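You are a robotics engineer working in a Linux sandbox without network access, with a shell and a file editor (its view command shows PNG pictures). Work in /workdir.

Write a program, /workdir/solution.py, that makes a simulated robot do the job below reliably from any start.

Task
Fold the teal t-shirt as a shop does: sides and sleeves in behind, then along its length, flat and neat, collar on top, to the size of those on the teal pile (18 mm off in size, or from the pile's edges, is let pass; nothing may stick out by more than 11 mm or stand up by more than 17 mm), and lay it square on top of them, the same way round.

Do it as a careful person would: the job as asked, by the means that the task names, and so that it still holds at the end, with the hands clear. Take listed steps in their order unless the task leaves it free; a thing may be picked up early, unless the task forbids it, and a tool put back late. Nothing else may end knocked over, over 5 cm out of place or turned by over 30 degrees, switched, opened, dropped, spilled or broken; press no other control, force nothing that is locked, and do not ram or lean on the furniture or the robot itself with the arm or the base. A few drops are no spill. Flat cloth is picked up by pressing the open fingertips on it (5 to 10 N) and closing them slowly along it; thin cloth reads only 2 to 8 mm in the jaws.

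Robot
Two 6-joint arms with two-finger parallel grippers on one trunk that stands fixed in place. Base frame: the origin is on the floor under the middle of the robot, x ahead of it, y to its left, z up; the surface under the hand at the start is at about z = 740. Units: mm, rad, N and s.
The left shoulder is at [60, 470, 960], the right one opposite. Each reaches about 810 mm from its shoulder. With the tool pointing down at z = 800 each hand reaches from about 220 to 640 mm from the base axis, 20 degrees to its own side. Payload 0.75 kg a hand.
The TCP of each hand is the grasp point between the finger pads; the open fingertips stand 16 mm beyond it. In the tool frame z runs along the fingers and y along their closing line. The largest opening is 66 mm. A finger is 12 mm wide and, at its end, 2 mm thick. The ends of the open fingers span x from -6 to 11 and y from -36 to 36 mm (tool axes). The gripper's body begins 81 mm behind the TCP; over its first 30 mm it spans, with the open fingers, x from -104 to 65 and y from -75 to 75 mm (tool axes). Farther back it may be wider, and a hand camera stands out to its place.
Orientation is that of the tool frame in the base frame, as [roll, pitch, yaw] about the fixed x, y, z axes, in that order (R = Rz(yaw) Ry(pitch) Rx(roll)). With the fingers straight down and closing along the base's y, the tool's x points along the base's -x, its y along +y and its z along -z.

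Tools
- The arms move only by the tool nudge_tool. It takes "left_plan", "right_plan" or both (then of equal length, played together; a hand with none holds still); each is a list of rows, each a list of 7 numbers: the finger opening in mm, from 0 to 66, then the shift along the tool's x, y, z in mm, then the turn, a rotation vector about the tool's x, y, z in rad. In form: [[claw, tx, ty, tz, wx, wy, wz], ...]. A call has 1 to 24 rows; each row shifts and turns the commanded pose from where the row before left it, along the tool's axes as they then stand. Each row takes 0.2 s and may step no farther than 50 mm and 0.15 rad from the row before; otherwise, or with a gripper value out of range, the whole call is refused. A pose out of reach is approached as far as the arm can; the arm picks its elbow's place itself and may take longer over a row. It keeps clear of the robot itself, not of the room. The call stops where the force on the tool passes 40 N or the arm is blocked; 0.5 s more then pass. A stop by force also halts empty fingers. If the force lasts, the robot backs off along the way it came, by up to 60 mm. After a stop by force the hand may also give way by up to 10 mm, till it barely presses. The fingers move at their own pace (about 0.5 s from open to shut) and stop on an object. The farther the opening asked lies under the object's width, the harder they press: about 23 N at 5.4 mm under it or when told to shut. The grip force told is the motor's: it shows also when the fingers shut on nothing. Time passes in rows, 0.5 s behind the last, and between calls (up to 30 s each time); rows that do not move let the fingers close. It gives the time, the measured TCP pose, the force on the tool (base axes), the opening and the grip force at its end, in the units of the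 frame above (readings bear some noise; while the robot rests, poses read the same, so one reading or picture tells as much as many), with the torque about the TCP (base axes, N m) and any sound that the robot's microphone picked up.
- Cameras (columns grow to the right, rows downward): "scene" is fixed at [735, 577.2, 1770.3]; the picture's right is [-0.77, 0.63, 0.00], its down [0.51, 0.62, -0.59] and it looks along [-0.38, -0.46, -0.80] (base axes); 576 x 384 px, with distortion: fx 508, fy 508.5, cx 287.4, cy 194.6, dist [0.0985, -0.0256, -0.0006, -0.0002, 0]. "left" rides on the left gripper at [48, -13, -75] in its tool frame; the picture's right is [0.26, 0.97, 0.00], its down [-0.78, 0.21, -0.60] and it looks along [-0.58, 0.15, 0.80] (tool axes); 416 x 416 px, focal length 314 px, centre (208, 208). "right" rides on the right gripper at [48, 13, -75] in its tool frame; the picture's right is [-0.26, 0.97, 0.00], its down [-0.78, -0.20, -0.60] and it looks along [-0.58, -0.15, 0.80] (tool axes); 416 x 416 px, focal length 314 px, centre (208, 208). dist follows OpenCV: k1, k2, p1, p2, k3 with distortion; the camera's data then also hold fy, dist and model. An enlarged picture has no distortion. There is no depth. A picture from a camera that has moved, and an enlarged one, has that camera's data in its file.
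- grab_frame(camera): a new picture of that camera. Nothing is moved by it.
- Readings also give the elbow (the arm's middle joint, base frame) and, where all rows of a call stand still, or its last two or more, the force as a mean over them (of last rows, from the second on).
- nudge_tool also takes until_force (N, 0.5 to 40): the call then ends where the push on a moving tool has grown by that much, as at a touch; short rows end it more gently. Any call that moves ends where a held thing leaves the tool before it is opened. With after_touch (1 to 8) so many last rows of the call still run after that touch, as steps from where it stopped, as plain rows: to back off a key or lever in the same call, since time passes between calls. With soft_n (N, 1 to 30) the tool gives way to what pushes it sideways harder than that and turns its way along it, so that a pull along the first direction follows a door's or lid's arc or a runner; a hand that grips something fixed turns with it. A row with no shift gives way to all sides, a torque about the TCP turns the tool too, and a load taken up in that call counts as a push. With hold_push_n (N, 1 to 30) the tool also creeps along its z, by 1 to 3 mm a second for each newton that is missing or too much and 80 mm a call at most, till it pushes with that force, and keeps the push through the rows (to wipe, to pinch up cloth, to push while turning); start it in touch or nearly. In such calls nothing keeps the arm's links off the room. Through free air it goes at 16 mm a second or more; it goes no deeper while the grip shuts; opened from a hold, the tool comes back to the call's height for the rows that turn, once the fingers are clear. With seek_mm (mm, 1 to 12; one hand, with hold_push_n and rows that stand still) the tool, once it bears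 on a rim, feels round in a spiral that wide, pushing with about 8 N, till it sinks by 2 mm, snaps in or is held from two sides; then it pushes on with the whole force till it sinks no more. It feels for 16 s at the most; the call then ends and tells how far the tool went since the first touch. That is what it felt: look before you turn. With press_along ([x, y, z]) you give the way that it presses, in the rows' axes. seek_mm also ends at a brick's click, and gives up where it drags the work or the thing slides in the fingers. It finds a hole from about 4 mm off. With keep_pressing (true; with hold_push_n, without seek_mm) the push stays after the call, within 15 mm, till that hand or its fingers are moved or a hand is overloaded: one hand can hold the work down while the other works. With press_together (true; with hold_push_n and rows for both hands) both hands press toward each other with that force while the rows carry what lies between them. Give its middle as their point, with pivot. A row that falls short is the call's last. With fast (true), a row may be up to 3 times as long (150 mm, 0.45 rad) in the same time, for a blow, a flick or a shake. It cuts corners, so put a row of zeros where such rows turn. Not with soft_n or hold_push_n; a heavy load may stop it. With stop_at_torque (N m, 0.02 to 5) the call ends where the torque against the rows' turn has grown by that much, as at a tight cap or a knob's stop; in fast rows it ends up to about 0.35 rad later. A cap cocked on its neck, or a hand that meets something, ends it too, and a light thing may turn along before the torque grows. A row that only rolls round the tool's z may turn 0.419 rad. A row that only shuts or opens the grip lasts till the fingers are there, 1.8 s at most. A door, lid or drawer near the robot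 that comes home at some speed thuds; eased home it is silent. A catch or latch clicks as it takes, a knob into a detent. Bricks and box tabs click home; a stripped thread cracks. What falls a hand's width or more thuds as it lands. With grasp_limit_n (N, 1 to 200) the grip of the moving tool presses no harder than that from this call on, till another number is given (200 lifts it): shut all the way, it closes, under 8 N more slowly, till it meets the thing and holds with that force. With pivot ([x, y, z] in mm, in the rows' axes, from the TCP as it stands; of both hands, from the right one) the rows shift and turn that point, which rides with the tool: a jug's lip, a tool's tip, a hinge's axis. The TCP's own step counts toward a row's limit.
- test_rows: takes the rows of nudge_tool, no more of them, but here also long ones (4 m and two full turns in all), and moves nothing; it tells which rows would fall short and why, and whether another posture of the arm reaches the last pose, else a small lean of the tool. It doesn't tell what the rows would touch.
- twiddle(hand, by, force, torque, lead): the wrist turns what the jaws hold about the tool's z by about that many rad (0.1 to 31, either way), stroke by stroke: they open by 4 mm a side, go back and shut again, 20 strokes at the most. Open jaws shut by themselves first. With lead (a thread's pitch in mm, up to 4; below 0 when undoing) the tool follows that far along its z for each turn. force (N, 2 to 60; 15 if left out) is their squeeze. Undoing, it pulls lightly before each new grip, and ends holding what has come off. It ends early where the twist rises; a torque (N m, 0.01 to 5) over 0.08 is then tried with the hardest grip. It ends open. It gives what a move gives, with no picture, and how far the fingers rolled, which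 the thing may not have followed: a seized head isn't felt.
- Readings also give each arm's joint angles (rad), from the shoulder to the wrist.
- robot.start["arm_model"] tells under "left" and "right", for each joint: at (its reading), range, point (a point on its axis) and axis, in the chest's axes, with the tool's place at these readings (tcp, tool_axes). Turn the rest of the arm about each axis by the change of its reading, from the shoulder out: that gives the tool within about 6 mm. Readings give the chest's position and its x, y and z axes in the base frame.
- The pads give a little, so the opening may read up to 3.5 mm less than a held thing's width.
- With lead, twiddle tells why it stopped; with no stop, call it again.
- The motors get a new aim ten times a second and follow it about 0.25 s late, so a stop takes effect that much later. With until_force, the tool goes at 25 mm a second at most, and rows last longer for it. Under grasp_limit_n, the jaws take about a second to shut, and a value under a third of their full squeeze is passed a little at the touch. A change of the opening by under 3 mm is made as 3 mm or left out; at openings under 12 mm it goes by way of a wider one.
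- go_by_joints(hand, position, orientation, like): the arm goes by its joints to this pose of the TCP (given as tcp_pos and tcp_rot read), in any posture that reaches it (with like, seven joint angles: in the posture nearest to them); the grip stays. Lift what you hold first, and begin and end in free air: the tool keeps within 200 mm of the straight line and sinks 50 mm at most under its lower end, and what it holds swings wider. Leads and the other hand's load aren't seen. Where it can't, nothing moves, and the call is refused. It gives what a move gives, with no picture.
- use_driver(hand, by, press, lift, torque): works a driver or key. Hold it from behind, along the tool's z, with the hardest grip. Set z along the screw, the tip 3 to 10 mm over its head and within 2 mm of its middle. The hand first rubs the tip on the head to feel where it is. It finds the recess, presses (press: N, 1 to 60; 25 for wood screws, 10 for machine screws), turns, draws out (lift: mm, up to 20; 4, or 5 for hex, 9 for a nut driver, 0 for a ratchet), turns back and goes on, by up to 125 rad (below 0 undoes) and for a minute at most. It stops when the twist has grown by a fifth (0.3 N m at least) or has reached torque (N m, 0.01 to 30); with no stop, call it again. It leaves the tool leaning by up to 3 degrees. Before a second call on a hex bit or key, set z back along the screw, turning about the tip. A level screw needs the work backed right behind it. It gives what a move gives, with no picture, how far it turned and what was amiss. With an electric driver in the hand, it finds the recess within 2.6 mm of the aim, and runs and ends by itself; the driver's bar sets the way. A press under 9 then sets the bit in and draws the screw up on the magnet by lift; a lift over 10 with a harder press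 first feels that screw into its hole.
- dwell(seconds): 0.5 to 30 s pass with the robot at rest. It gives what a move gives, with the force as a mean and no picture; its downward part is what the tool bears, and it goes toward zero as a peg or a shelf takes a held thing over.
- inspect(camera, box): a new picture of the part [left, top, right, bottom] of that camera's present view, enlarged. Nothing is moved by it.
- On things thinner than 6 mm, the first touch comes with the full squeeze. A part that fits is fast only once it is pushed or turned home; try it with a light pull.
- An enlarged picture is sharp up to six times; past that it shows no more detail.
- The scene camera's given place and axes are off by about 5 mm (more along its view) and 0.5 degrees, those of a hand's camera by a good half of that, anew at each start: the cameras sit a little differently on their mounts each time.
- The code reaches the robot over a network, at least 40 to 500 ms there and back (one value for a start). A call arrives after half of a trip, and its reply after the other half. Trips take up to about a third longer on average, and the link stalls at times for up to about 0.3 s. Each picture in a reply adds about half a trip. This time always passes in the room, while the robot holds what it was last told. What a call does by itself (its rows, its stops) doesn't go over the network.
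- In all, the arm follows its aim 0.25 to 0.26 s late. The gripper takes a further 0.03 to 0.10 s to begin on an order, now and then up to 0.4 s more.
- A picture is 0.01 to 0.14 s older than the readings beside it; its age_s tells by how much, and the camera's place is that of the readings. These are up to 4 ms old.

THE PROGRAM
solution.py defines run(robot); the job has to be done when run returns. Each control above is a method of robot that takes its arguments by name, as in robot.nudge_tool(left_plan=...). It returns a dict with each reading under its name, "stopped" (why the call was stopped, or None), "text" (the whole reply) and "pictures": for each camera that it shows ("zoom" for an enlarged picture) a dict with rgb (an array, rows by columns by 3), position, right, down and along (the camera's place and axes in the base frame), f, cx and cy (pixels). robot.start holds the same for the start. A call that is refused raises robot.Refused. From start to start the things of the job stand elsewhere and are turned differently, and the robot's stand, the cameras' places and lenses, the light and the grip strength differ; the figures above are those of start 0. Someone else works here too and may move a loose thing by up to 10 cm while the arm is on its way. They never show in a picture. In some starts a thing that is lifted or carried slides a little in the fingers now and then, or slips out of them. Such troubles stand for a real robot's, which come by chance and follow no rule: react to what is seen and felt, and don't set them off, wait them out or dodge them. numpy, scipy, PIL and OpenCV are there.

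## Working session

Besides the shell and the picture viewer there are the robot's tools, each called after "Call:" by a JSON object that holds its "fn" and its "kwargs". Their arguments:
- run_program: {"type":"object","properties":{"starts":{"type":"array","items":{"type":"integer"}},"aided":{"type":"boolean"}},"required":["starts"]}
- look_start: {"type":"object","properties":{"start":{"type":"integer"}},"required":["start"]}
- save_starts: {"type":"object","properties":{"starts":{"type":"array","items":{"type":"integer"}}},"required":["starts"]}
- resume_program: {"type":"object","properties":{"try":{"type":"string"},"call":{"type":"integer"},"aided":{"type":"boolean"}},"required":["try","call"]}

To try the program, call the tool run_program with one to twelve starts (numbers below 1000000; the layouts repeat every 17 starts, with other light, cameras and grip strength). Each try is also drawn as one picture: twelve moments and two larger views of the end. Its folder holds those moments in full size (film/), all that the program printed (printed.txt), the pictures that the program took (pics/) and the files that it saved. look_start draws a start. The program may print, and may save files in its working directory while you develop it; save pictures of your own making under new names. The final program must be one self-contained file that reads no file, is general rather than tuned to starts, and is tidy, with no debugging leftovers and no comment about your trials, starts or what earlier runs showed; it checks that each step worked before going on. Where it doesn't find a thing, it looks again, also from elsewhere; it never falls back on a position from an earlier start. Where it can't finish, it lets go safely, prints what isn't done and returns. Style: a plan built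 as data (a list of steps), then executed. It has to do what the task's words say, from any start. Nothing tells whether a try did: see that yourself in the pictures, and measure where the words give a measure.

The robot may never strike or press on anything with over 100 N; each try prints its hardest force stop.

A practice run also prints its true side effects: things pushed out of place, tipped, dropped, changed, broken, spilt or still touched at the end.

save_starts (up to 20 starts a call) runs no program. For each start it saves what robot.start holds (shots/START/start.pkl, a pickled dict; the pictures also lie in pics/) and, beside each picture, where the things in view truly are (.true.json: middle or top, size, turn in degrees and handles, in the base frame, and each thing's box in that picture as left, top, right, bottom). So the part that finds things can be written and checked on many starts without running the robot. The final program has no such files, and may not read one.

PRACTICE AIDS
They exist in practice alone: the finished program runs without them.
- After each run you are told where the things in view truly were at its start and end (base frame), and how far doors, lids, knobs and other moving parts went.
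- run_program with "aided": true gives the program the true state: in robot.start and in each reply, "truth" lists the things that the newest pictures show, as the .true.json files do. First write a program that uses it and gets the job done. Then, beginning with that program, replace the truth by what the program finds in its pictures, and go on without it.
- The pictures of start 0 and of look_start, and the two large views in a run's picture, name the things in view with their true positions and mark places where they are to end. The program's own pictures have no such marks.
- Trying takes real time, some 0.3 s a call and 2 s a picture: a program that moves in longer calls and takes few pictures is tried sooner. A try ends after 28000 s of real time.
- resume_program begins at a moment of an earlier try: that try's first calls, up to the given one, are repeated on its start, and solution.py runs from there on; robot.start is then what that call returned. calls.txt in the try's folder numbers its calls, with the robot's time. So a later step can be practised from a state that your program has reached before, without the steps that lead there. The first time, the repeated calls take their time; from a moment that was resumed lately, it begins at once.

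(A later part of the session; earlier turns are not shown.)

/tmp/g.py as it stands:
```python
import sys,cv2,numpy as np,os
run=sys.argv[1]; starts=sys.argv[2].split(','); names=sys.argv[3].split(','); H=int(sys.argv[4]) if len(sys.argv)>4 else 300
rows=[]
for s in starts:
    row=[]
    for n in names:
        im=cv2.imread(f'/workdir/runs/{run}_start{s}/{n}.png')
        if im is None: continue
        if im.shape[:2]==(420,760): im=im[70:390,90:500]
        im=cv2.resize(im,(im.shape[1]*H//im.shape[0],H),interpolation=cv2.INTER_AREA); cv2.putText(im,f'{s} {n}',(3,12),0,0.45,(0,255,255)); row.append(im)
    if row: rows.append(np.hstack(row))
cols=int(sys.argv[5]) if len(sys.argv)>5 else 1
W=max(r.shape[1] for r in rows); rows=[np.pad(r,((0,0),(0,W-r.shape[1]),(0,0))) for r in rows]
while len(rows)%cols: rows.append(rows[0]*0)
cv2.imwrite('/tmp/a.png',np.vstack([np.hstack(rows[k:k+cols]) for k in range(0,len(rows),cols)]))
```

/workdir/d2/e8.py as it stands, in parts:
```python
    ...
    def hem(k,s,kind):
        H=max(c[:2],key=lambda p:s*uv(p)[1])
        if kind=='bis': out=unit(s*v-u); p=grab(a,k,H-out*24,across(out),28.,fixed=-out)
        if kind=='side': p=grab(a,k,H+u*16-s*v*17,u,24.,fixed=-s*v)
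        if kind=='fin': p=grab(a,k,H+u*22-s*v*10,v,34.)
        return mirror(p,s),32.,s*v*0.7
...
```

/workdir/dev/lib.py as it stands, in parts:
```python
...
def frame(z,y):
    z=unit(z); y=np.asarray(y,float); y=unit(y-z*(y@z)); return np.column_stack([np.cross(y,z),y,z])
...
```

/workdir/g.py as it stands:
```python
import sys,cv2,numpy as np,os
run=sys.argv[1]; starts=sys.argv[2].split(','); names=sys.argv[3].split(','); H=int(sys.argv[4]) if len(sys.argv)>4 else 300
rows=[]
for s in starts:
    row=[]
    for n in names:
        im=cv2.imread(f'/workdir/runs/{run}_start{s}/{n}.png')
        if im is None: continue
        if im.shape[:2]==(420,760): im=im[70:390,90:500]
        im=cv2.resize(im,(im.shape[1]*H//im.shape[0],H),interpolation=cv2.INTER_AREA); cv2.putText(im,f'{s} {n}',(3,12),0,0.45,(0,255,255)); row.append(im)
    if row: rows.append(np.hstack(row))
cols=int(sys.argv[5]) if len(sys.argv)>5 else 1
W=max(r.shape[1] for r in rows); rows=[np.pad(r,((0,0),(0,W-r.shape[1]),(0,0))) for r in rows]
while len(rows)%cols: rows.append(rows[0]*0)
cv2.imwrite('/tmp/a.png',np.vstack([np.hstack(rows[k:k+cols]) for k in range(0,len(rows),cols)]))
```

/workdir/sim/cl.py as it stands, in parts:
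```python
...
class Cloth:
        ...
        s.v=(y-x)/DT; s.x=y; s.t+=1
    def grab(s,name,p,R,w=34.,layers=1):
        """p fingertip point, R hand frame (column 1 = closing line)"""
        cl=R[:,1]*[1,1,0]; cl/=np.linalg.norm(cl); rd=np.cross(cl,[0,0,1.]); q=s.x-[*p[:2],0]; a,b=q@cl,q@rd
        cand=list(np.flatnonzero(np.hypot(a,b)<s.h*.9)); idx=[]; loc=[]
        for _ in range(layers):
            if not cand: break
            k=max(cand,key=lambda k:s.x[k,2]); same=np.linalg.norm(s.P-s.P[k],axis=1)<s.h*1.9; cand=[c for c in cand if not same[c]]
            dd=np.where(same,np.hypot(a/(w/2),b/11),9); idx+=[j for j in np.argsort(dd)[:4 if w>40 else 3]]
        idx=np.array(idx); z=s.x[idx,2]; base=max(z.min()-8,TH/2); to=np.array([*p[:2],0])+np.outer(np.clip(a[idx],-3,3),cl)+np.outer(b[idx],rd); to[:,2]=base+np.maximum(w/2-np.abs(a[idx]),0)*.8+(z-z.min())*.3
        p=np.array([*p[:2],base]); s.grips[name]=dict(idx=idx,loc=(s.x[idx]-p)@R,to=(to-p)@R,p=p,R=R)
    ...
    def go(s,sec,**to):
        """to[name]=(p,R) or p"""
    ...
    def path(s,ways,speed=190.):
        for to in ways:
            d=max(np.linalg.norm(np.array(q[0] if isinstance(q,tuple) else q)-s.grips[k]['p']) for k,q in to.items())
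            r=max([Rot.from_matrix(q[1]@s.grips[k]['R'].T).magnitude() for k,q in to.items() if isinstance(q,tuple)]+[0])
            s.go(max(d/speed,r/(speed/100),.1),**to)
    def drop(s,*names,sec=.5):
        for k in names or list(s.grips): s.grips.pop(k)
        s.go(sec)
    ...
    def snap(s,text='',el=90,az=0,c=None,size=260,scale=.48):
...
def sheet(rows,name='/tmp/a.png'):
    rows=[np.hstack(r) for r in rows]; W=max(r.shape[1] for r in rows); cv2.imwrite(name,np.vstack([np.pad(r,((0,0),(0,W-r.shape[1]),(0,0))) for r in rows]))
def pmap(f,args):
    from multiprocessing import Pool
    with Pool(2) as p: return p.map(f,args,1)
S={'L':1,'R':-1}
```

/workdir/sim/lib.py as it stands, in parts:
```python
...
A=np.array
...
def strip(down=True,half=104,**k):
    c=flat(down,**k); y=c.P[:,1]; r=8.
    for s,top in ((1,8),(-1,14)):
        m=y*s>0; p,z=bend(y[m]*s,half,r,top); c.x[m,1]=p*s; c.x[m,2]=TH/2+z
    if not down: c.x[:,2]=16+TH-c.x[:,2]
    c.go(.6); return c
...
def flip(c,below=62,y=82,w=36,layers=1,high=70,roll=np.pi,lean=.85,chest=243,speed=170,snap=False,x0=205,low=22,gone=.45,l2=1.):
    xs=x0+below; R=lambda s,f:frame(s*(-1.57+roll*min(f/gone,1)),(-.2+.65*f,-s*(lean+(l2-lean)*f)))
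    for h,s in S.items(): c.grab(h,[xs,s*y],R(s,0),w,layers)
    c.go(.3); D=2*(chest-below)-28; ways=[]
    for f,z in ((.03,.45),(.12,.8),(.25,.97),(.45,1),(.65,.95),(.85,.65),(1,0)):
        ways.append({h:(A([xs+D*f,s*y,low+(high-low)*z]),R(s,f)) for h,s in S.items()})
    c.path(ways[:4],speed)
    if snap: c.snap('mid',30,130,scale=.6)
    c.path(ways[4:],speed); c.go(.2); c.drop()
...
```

View /tmp/a.png

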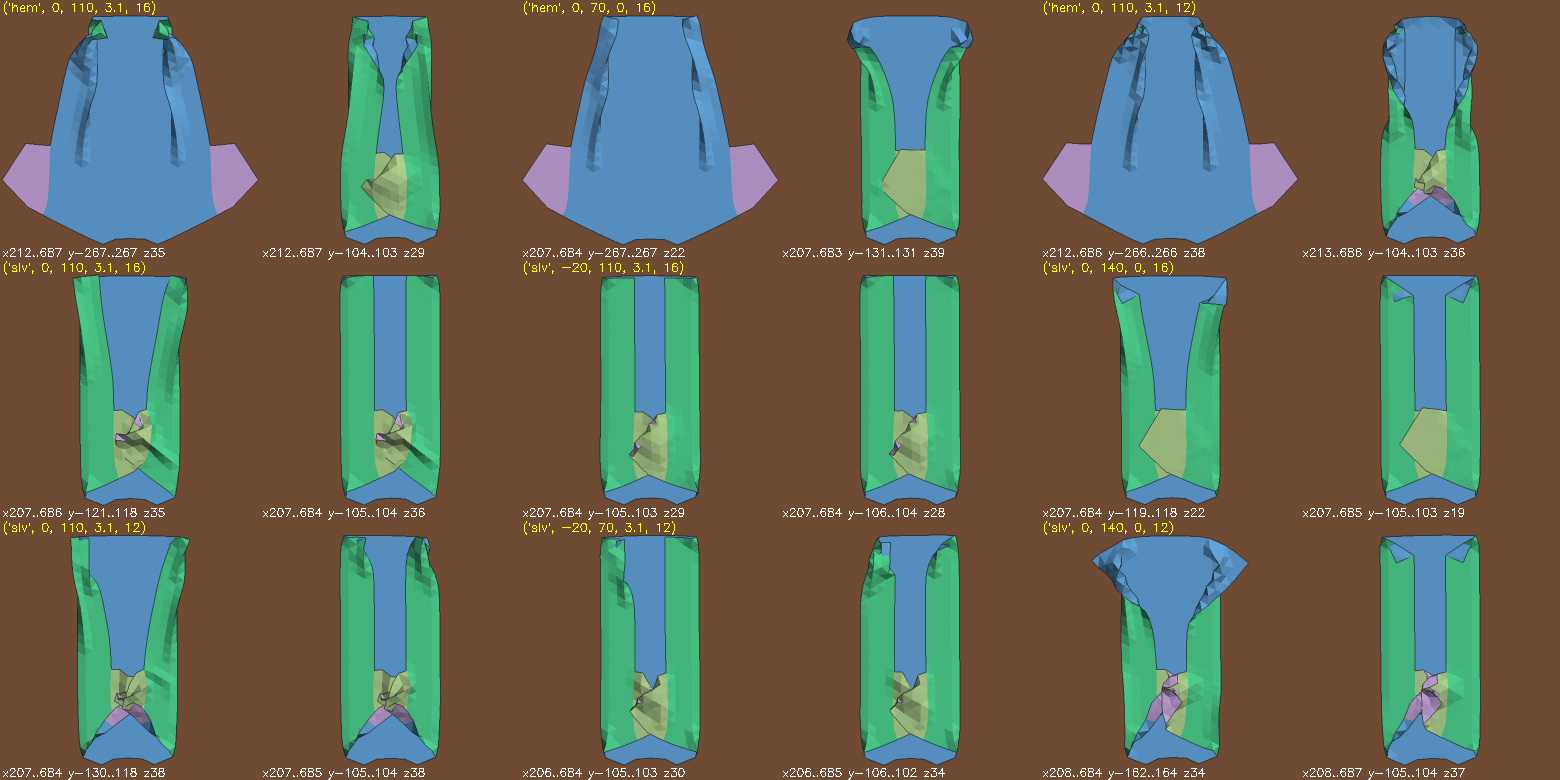

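```bash
cd /workdir; python3 - <<'E'
import cv2,numpy as np
ims=[]
for s in (1,4,5,6,15,2,13,0):
    im=cv2.imread(f'runs/015_start{s}/m0.png')[::-1,::-1]  # back to map order
    im=im[225:400,460:680][::-1,::-1]; im=cv2.resize(np.ascontiguousarray(im),None,fx=1.6,fy=1.6); cv2.putText(im,str(s),(3,14),0,.5,(0,255,255))
    for x in (600,700,800): cv2.putText(im,f'x{x}',(300,int((399-(x-100)/2)*1.6)),0,.35,(255,255,255))
    for y in (100,200,300,400): cv2.putText(im,f'y{y}',(int((679-(y+900)/2)*1.6)-10,275),0,.35,(255,255,255))
    ims.append(im)
cv2.imwrite('/tmp/b.png',np.vstack([np.hstack(ims[:4]),np.hstack(ims[4:])]))
E
python3 g.py 015 0,1,2,4,5,6,7,9,11,13,15,16 m4 250 6
```

```text
[ WARN:0@0.053] global loadsave.cpp:275 findDecoder imread_('/workdir/runs/015_start5/m4.png'): can't open/read file: check file path/integrity
```

View /tmp/b.png

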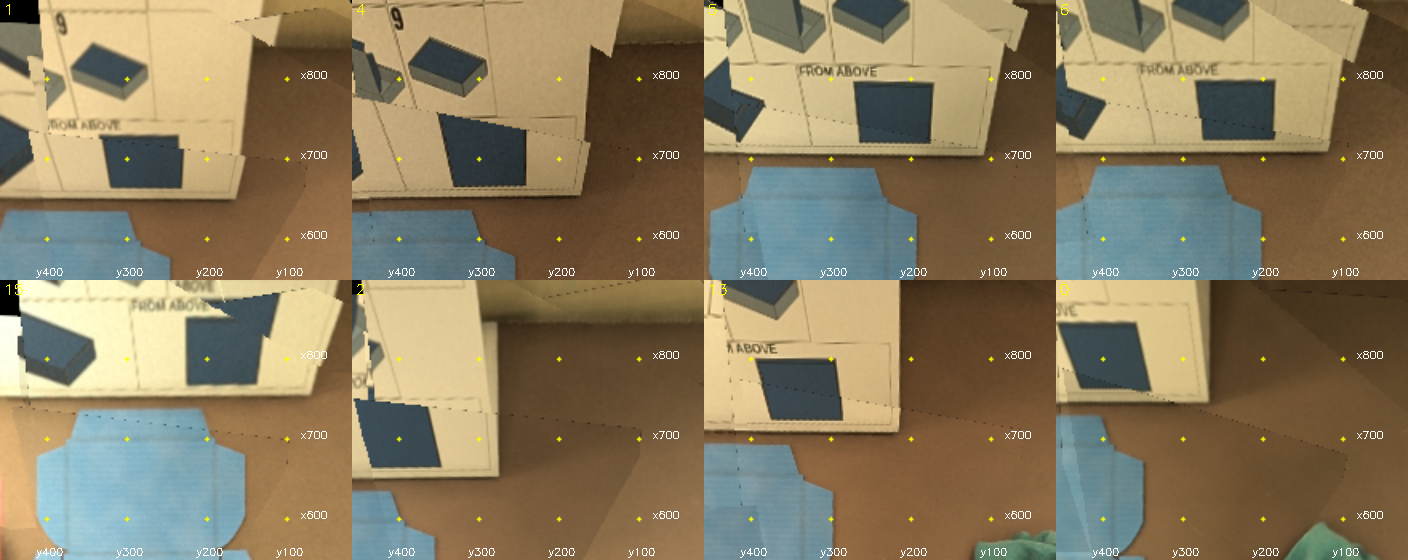

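View /tmp/a.png

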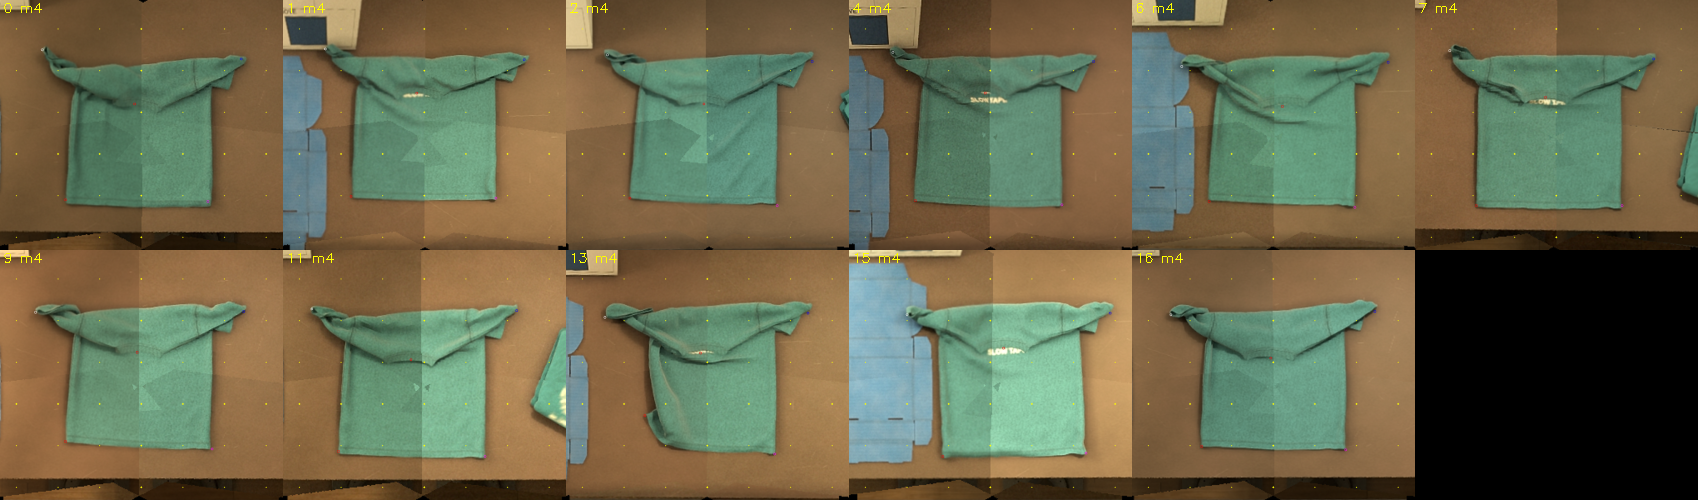

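```bash
cd /workdir/sim; cat >> lib.py <<'E'
def nose(c,y,w=44,layers=1,inside=8,yaw=1.57):
    x0=c.x[:,0].min(); s_=np.median(c.P[c.x[:,0]<x0+4,0])
    for h,s in S.items():
        idx=[]
        for yy in (y,2*104-12-y)[:layers]: idx+=list(np.argsort(np.hypot((c.P[:,0]-s_-inside)/1.5,c.P[:,1]-s*yy))[:3])
        idx=A(idx); p=A([x0+12,s*y,10.]); R=frame(yaw); to=c.x[idx]-p; to[:,0]=np.clip(to[:,0],-3,3); to[:,1]=np.clip(to[:,1],-12,12); to[:,2]=np.maximum(22-np.abs(c.P[idx,0]-s_-inside),0)*.8+np.repeat([3,0][:layers],3)
        c.grips[h]=dict(idx=idx,loc=(c.x[idx]-p)@R,to=to@R,p=p,R=R)
    c.go(.3); return x0
def report(c):
    x=c.x; hem=x[c.P[:,0]<1]; col=x[c.P[:,0]>470]; return f'n{x[:,0].min():.0f} h{hem[:,0].mean():.0f} c{col[:,0].mean():.0f}'
E
cat > t6.py <<'E'
from lib import *
def job(k):
    kind,hi,y,l,lb=k; c=strip(lb=lb); flip(c,high=160,y=62,below=24,w=30,chest=253); r0=report(c); x0=nose(c,y,layers=l); e=x0-22
    b=lambda x,z:{h:A([x,s*y,z]) for h,s in S.items()}; c.box=(A([e-122,0,0]),A([122,107,41]),12); pull=0
    if kind=='drag':
        for w_ in [b(x0+12,60),b(x0-5,hi*.75),b(x0-40,hi),b(e-80,hi),b(e-130,hi),b(e-170,41+(hi-41)*.75),b(e-210,41+(hi-41)*.35),b(e-234,41+14)]:
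            c.path([w_],150); pull=max(pull,-c.pull[0])
            if abs(w_['L'][0]-e+80)<1: c.snap(f'{k}',20,80,scale=.7)
    else:
        c.path([b(x0+20,60),b(x0+60,200),b(x0+40,285),b(e-10,285)]); c.go(1.); c.snap(f'{k}',20,60,scale=.7); c.path([b(e-40,41+205),b(e-120,41+130),b(e-200,41+50),b(e-234,55)],150)
    c.drop(); c.snap(f'{r0}>{report(c)} {pull:.1f}',scale=.75); return c.frames
r=pmap(job,[('drag',120,80,1,16),('drag',160,80,1,16),('drag',200,80,1,16),('drag',160,60,1,16),('drag',160,80,2,16),('drag',160,80,1,12),('hang',0,80,1,16),('hang',0,80,2,16),('hang',0,60,2,16)]); sheet([r[i]+r[i+1]+r[i+2] for i in (0,3,6)])
E
time python3 t6.py
```

```text
/workdir/sim/cl.py:44: RuntimeWarning: invalid value encountered in divide
  k=s.far[i,t]; i,t=i[k],t[k]; A=X[:,T[:,0]]; e1=X[:,T[:,1]]-A; e2=X[:,T[:,2]]-A; N=cross(e1,e2); a2=dot(N,N); g1=cross(e2,N)/a2; g2=cross(N,e1)/a2; N/=np.sqrt(a2)
/workdir/sim/cl.py:106: RuntimeWarning: invalid value encountered in divide
  uv=np.column_stack([x@rt,-x@up])*scale*2+size; im=np.full((size*2,size*2,3),(50,75,110),'u1'); T=s.T; N=np.cross(x[T[:,1]]-x[T[:,0]],x[T[:,2]]-x[T[:,0]]); N/=np.linalg.norm(N,axis=1)[:,None]

real	0m26.371s
user	0m46.855s
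sys	0m0.230s
```

View /tmp/a.png

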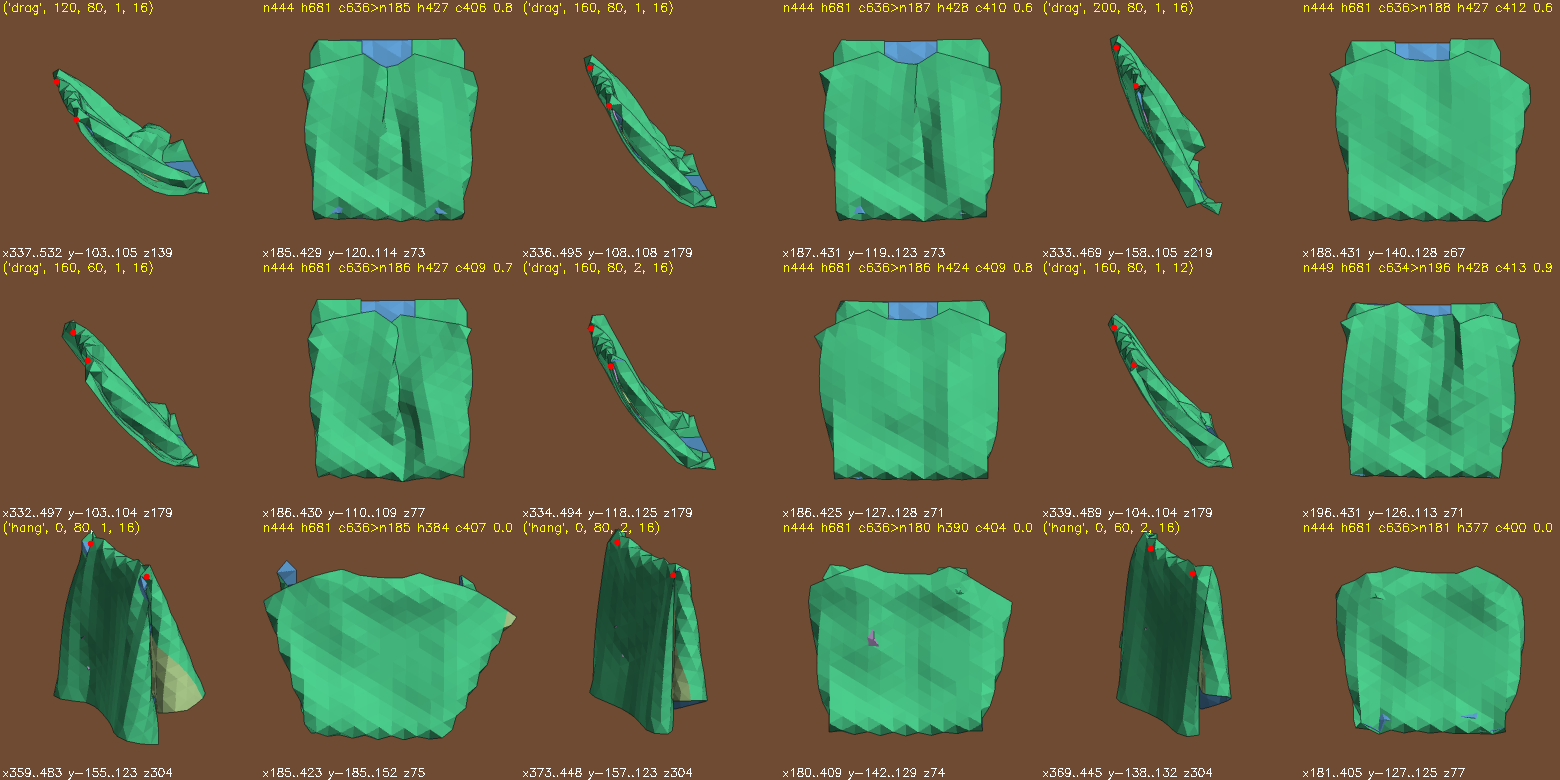

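```bash
cd /workdir/sim; sed -i 's/def grab(s,name,p,R,w=34.,layers=1):/def grab(s,name,p,R,w=34.,layers=1,only=None):/; s/cand=list(np.flatnonzero(np.hypot(a,b)<s.h\*.9)); idx=\[\]; loc=\[\]/ok=np.ones(s.n,bool) if only is None else only; cand=list(np.flatnonzero((np.hypot(a,b)<s.h*.9)\&ok)); idx=[]/; s/dd=np.where(same,/dd=np.where(same\&ok,/' cl.py
sed -i 's/c.grab(h,\[xs,s\*y\],R(s,0),w,layers)/c.grab(h,[xs,s*y],R(s,0),w,layers,np.abs(c.P[:,1])<92 if below<36 else None)/' lib.py
cat > t3.py <<'E'
from lib import *
def job(k):
    k=dict(k); c=strip(lb=k.pop('lb')); flip(c,chest=254,w=30,**k); c.snap(' '.join(f'{a[0]}{b}' for a,b in k.items())+' '+report(c)[-4:],scale=.75,size=240); return c.frames
r=pmap(job,[dict(high=h,y=y,below=b,roll=ro,lb=lb) for lb,ro in ((16,3.14),(12,3.14),(16,0),(12,0)) for y,b,h in ((52,16,110),(52,16,190),(64,22,110),(64,22,190),(78,30,110),(78,30,190))]); sheet([sum(r[i:i+6],[]) for i in (0,6,12,18)])
E
time python3 t3.py 2>/dev/null
```

```text
real	0m32.731s
user	1m3.224s
sys	0m0.319s
```

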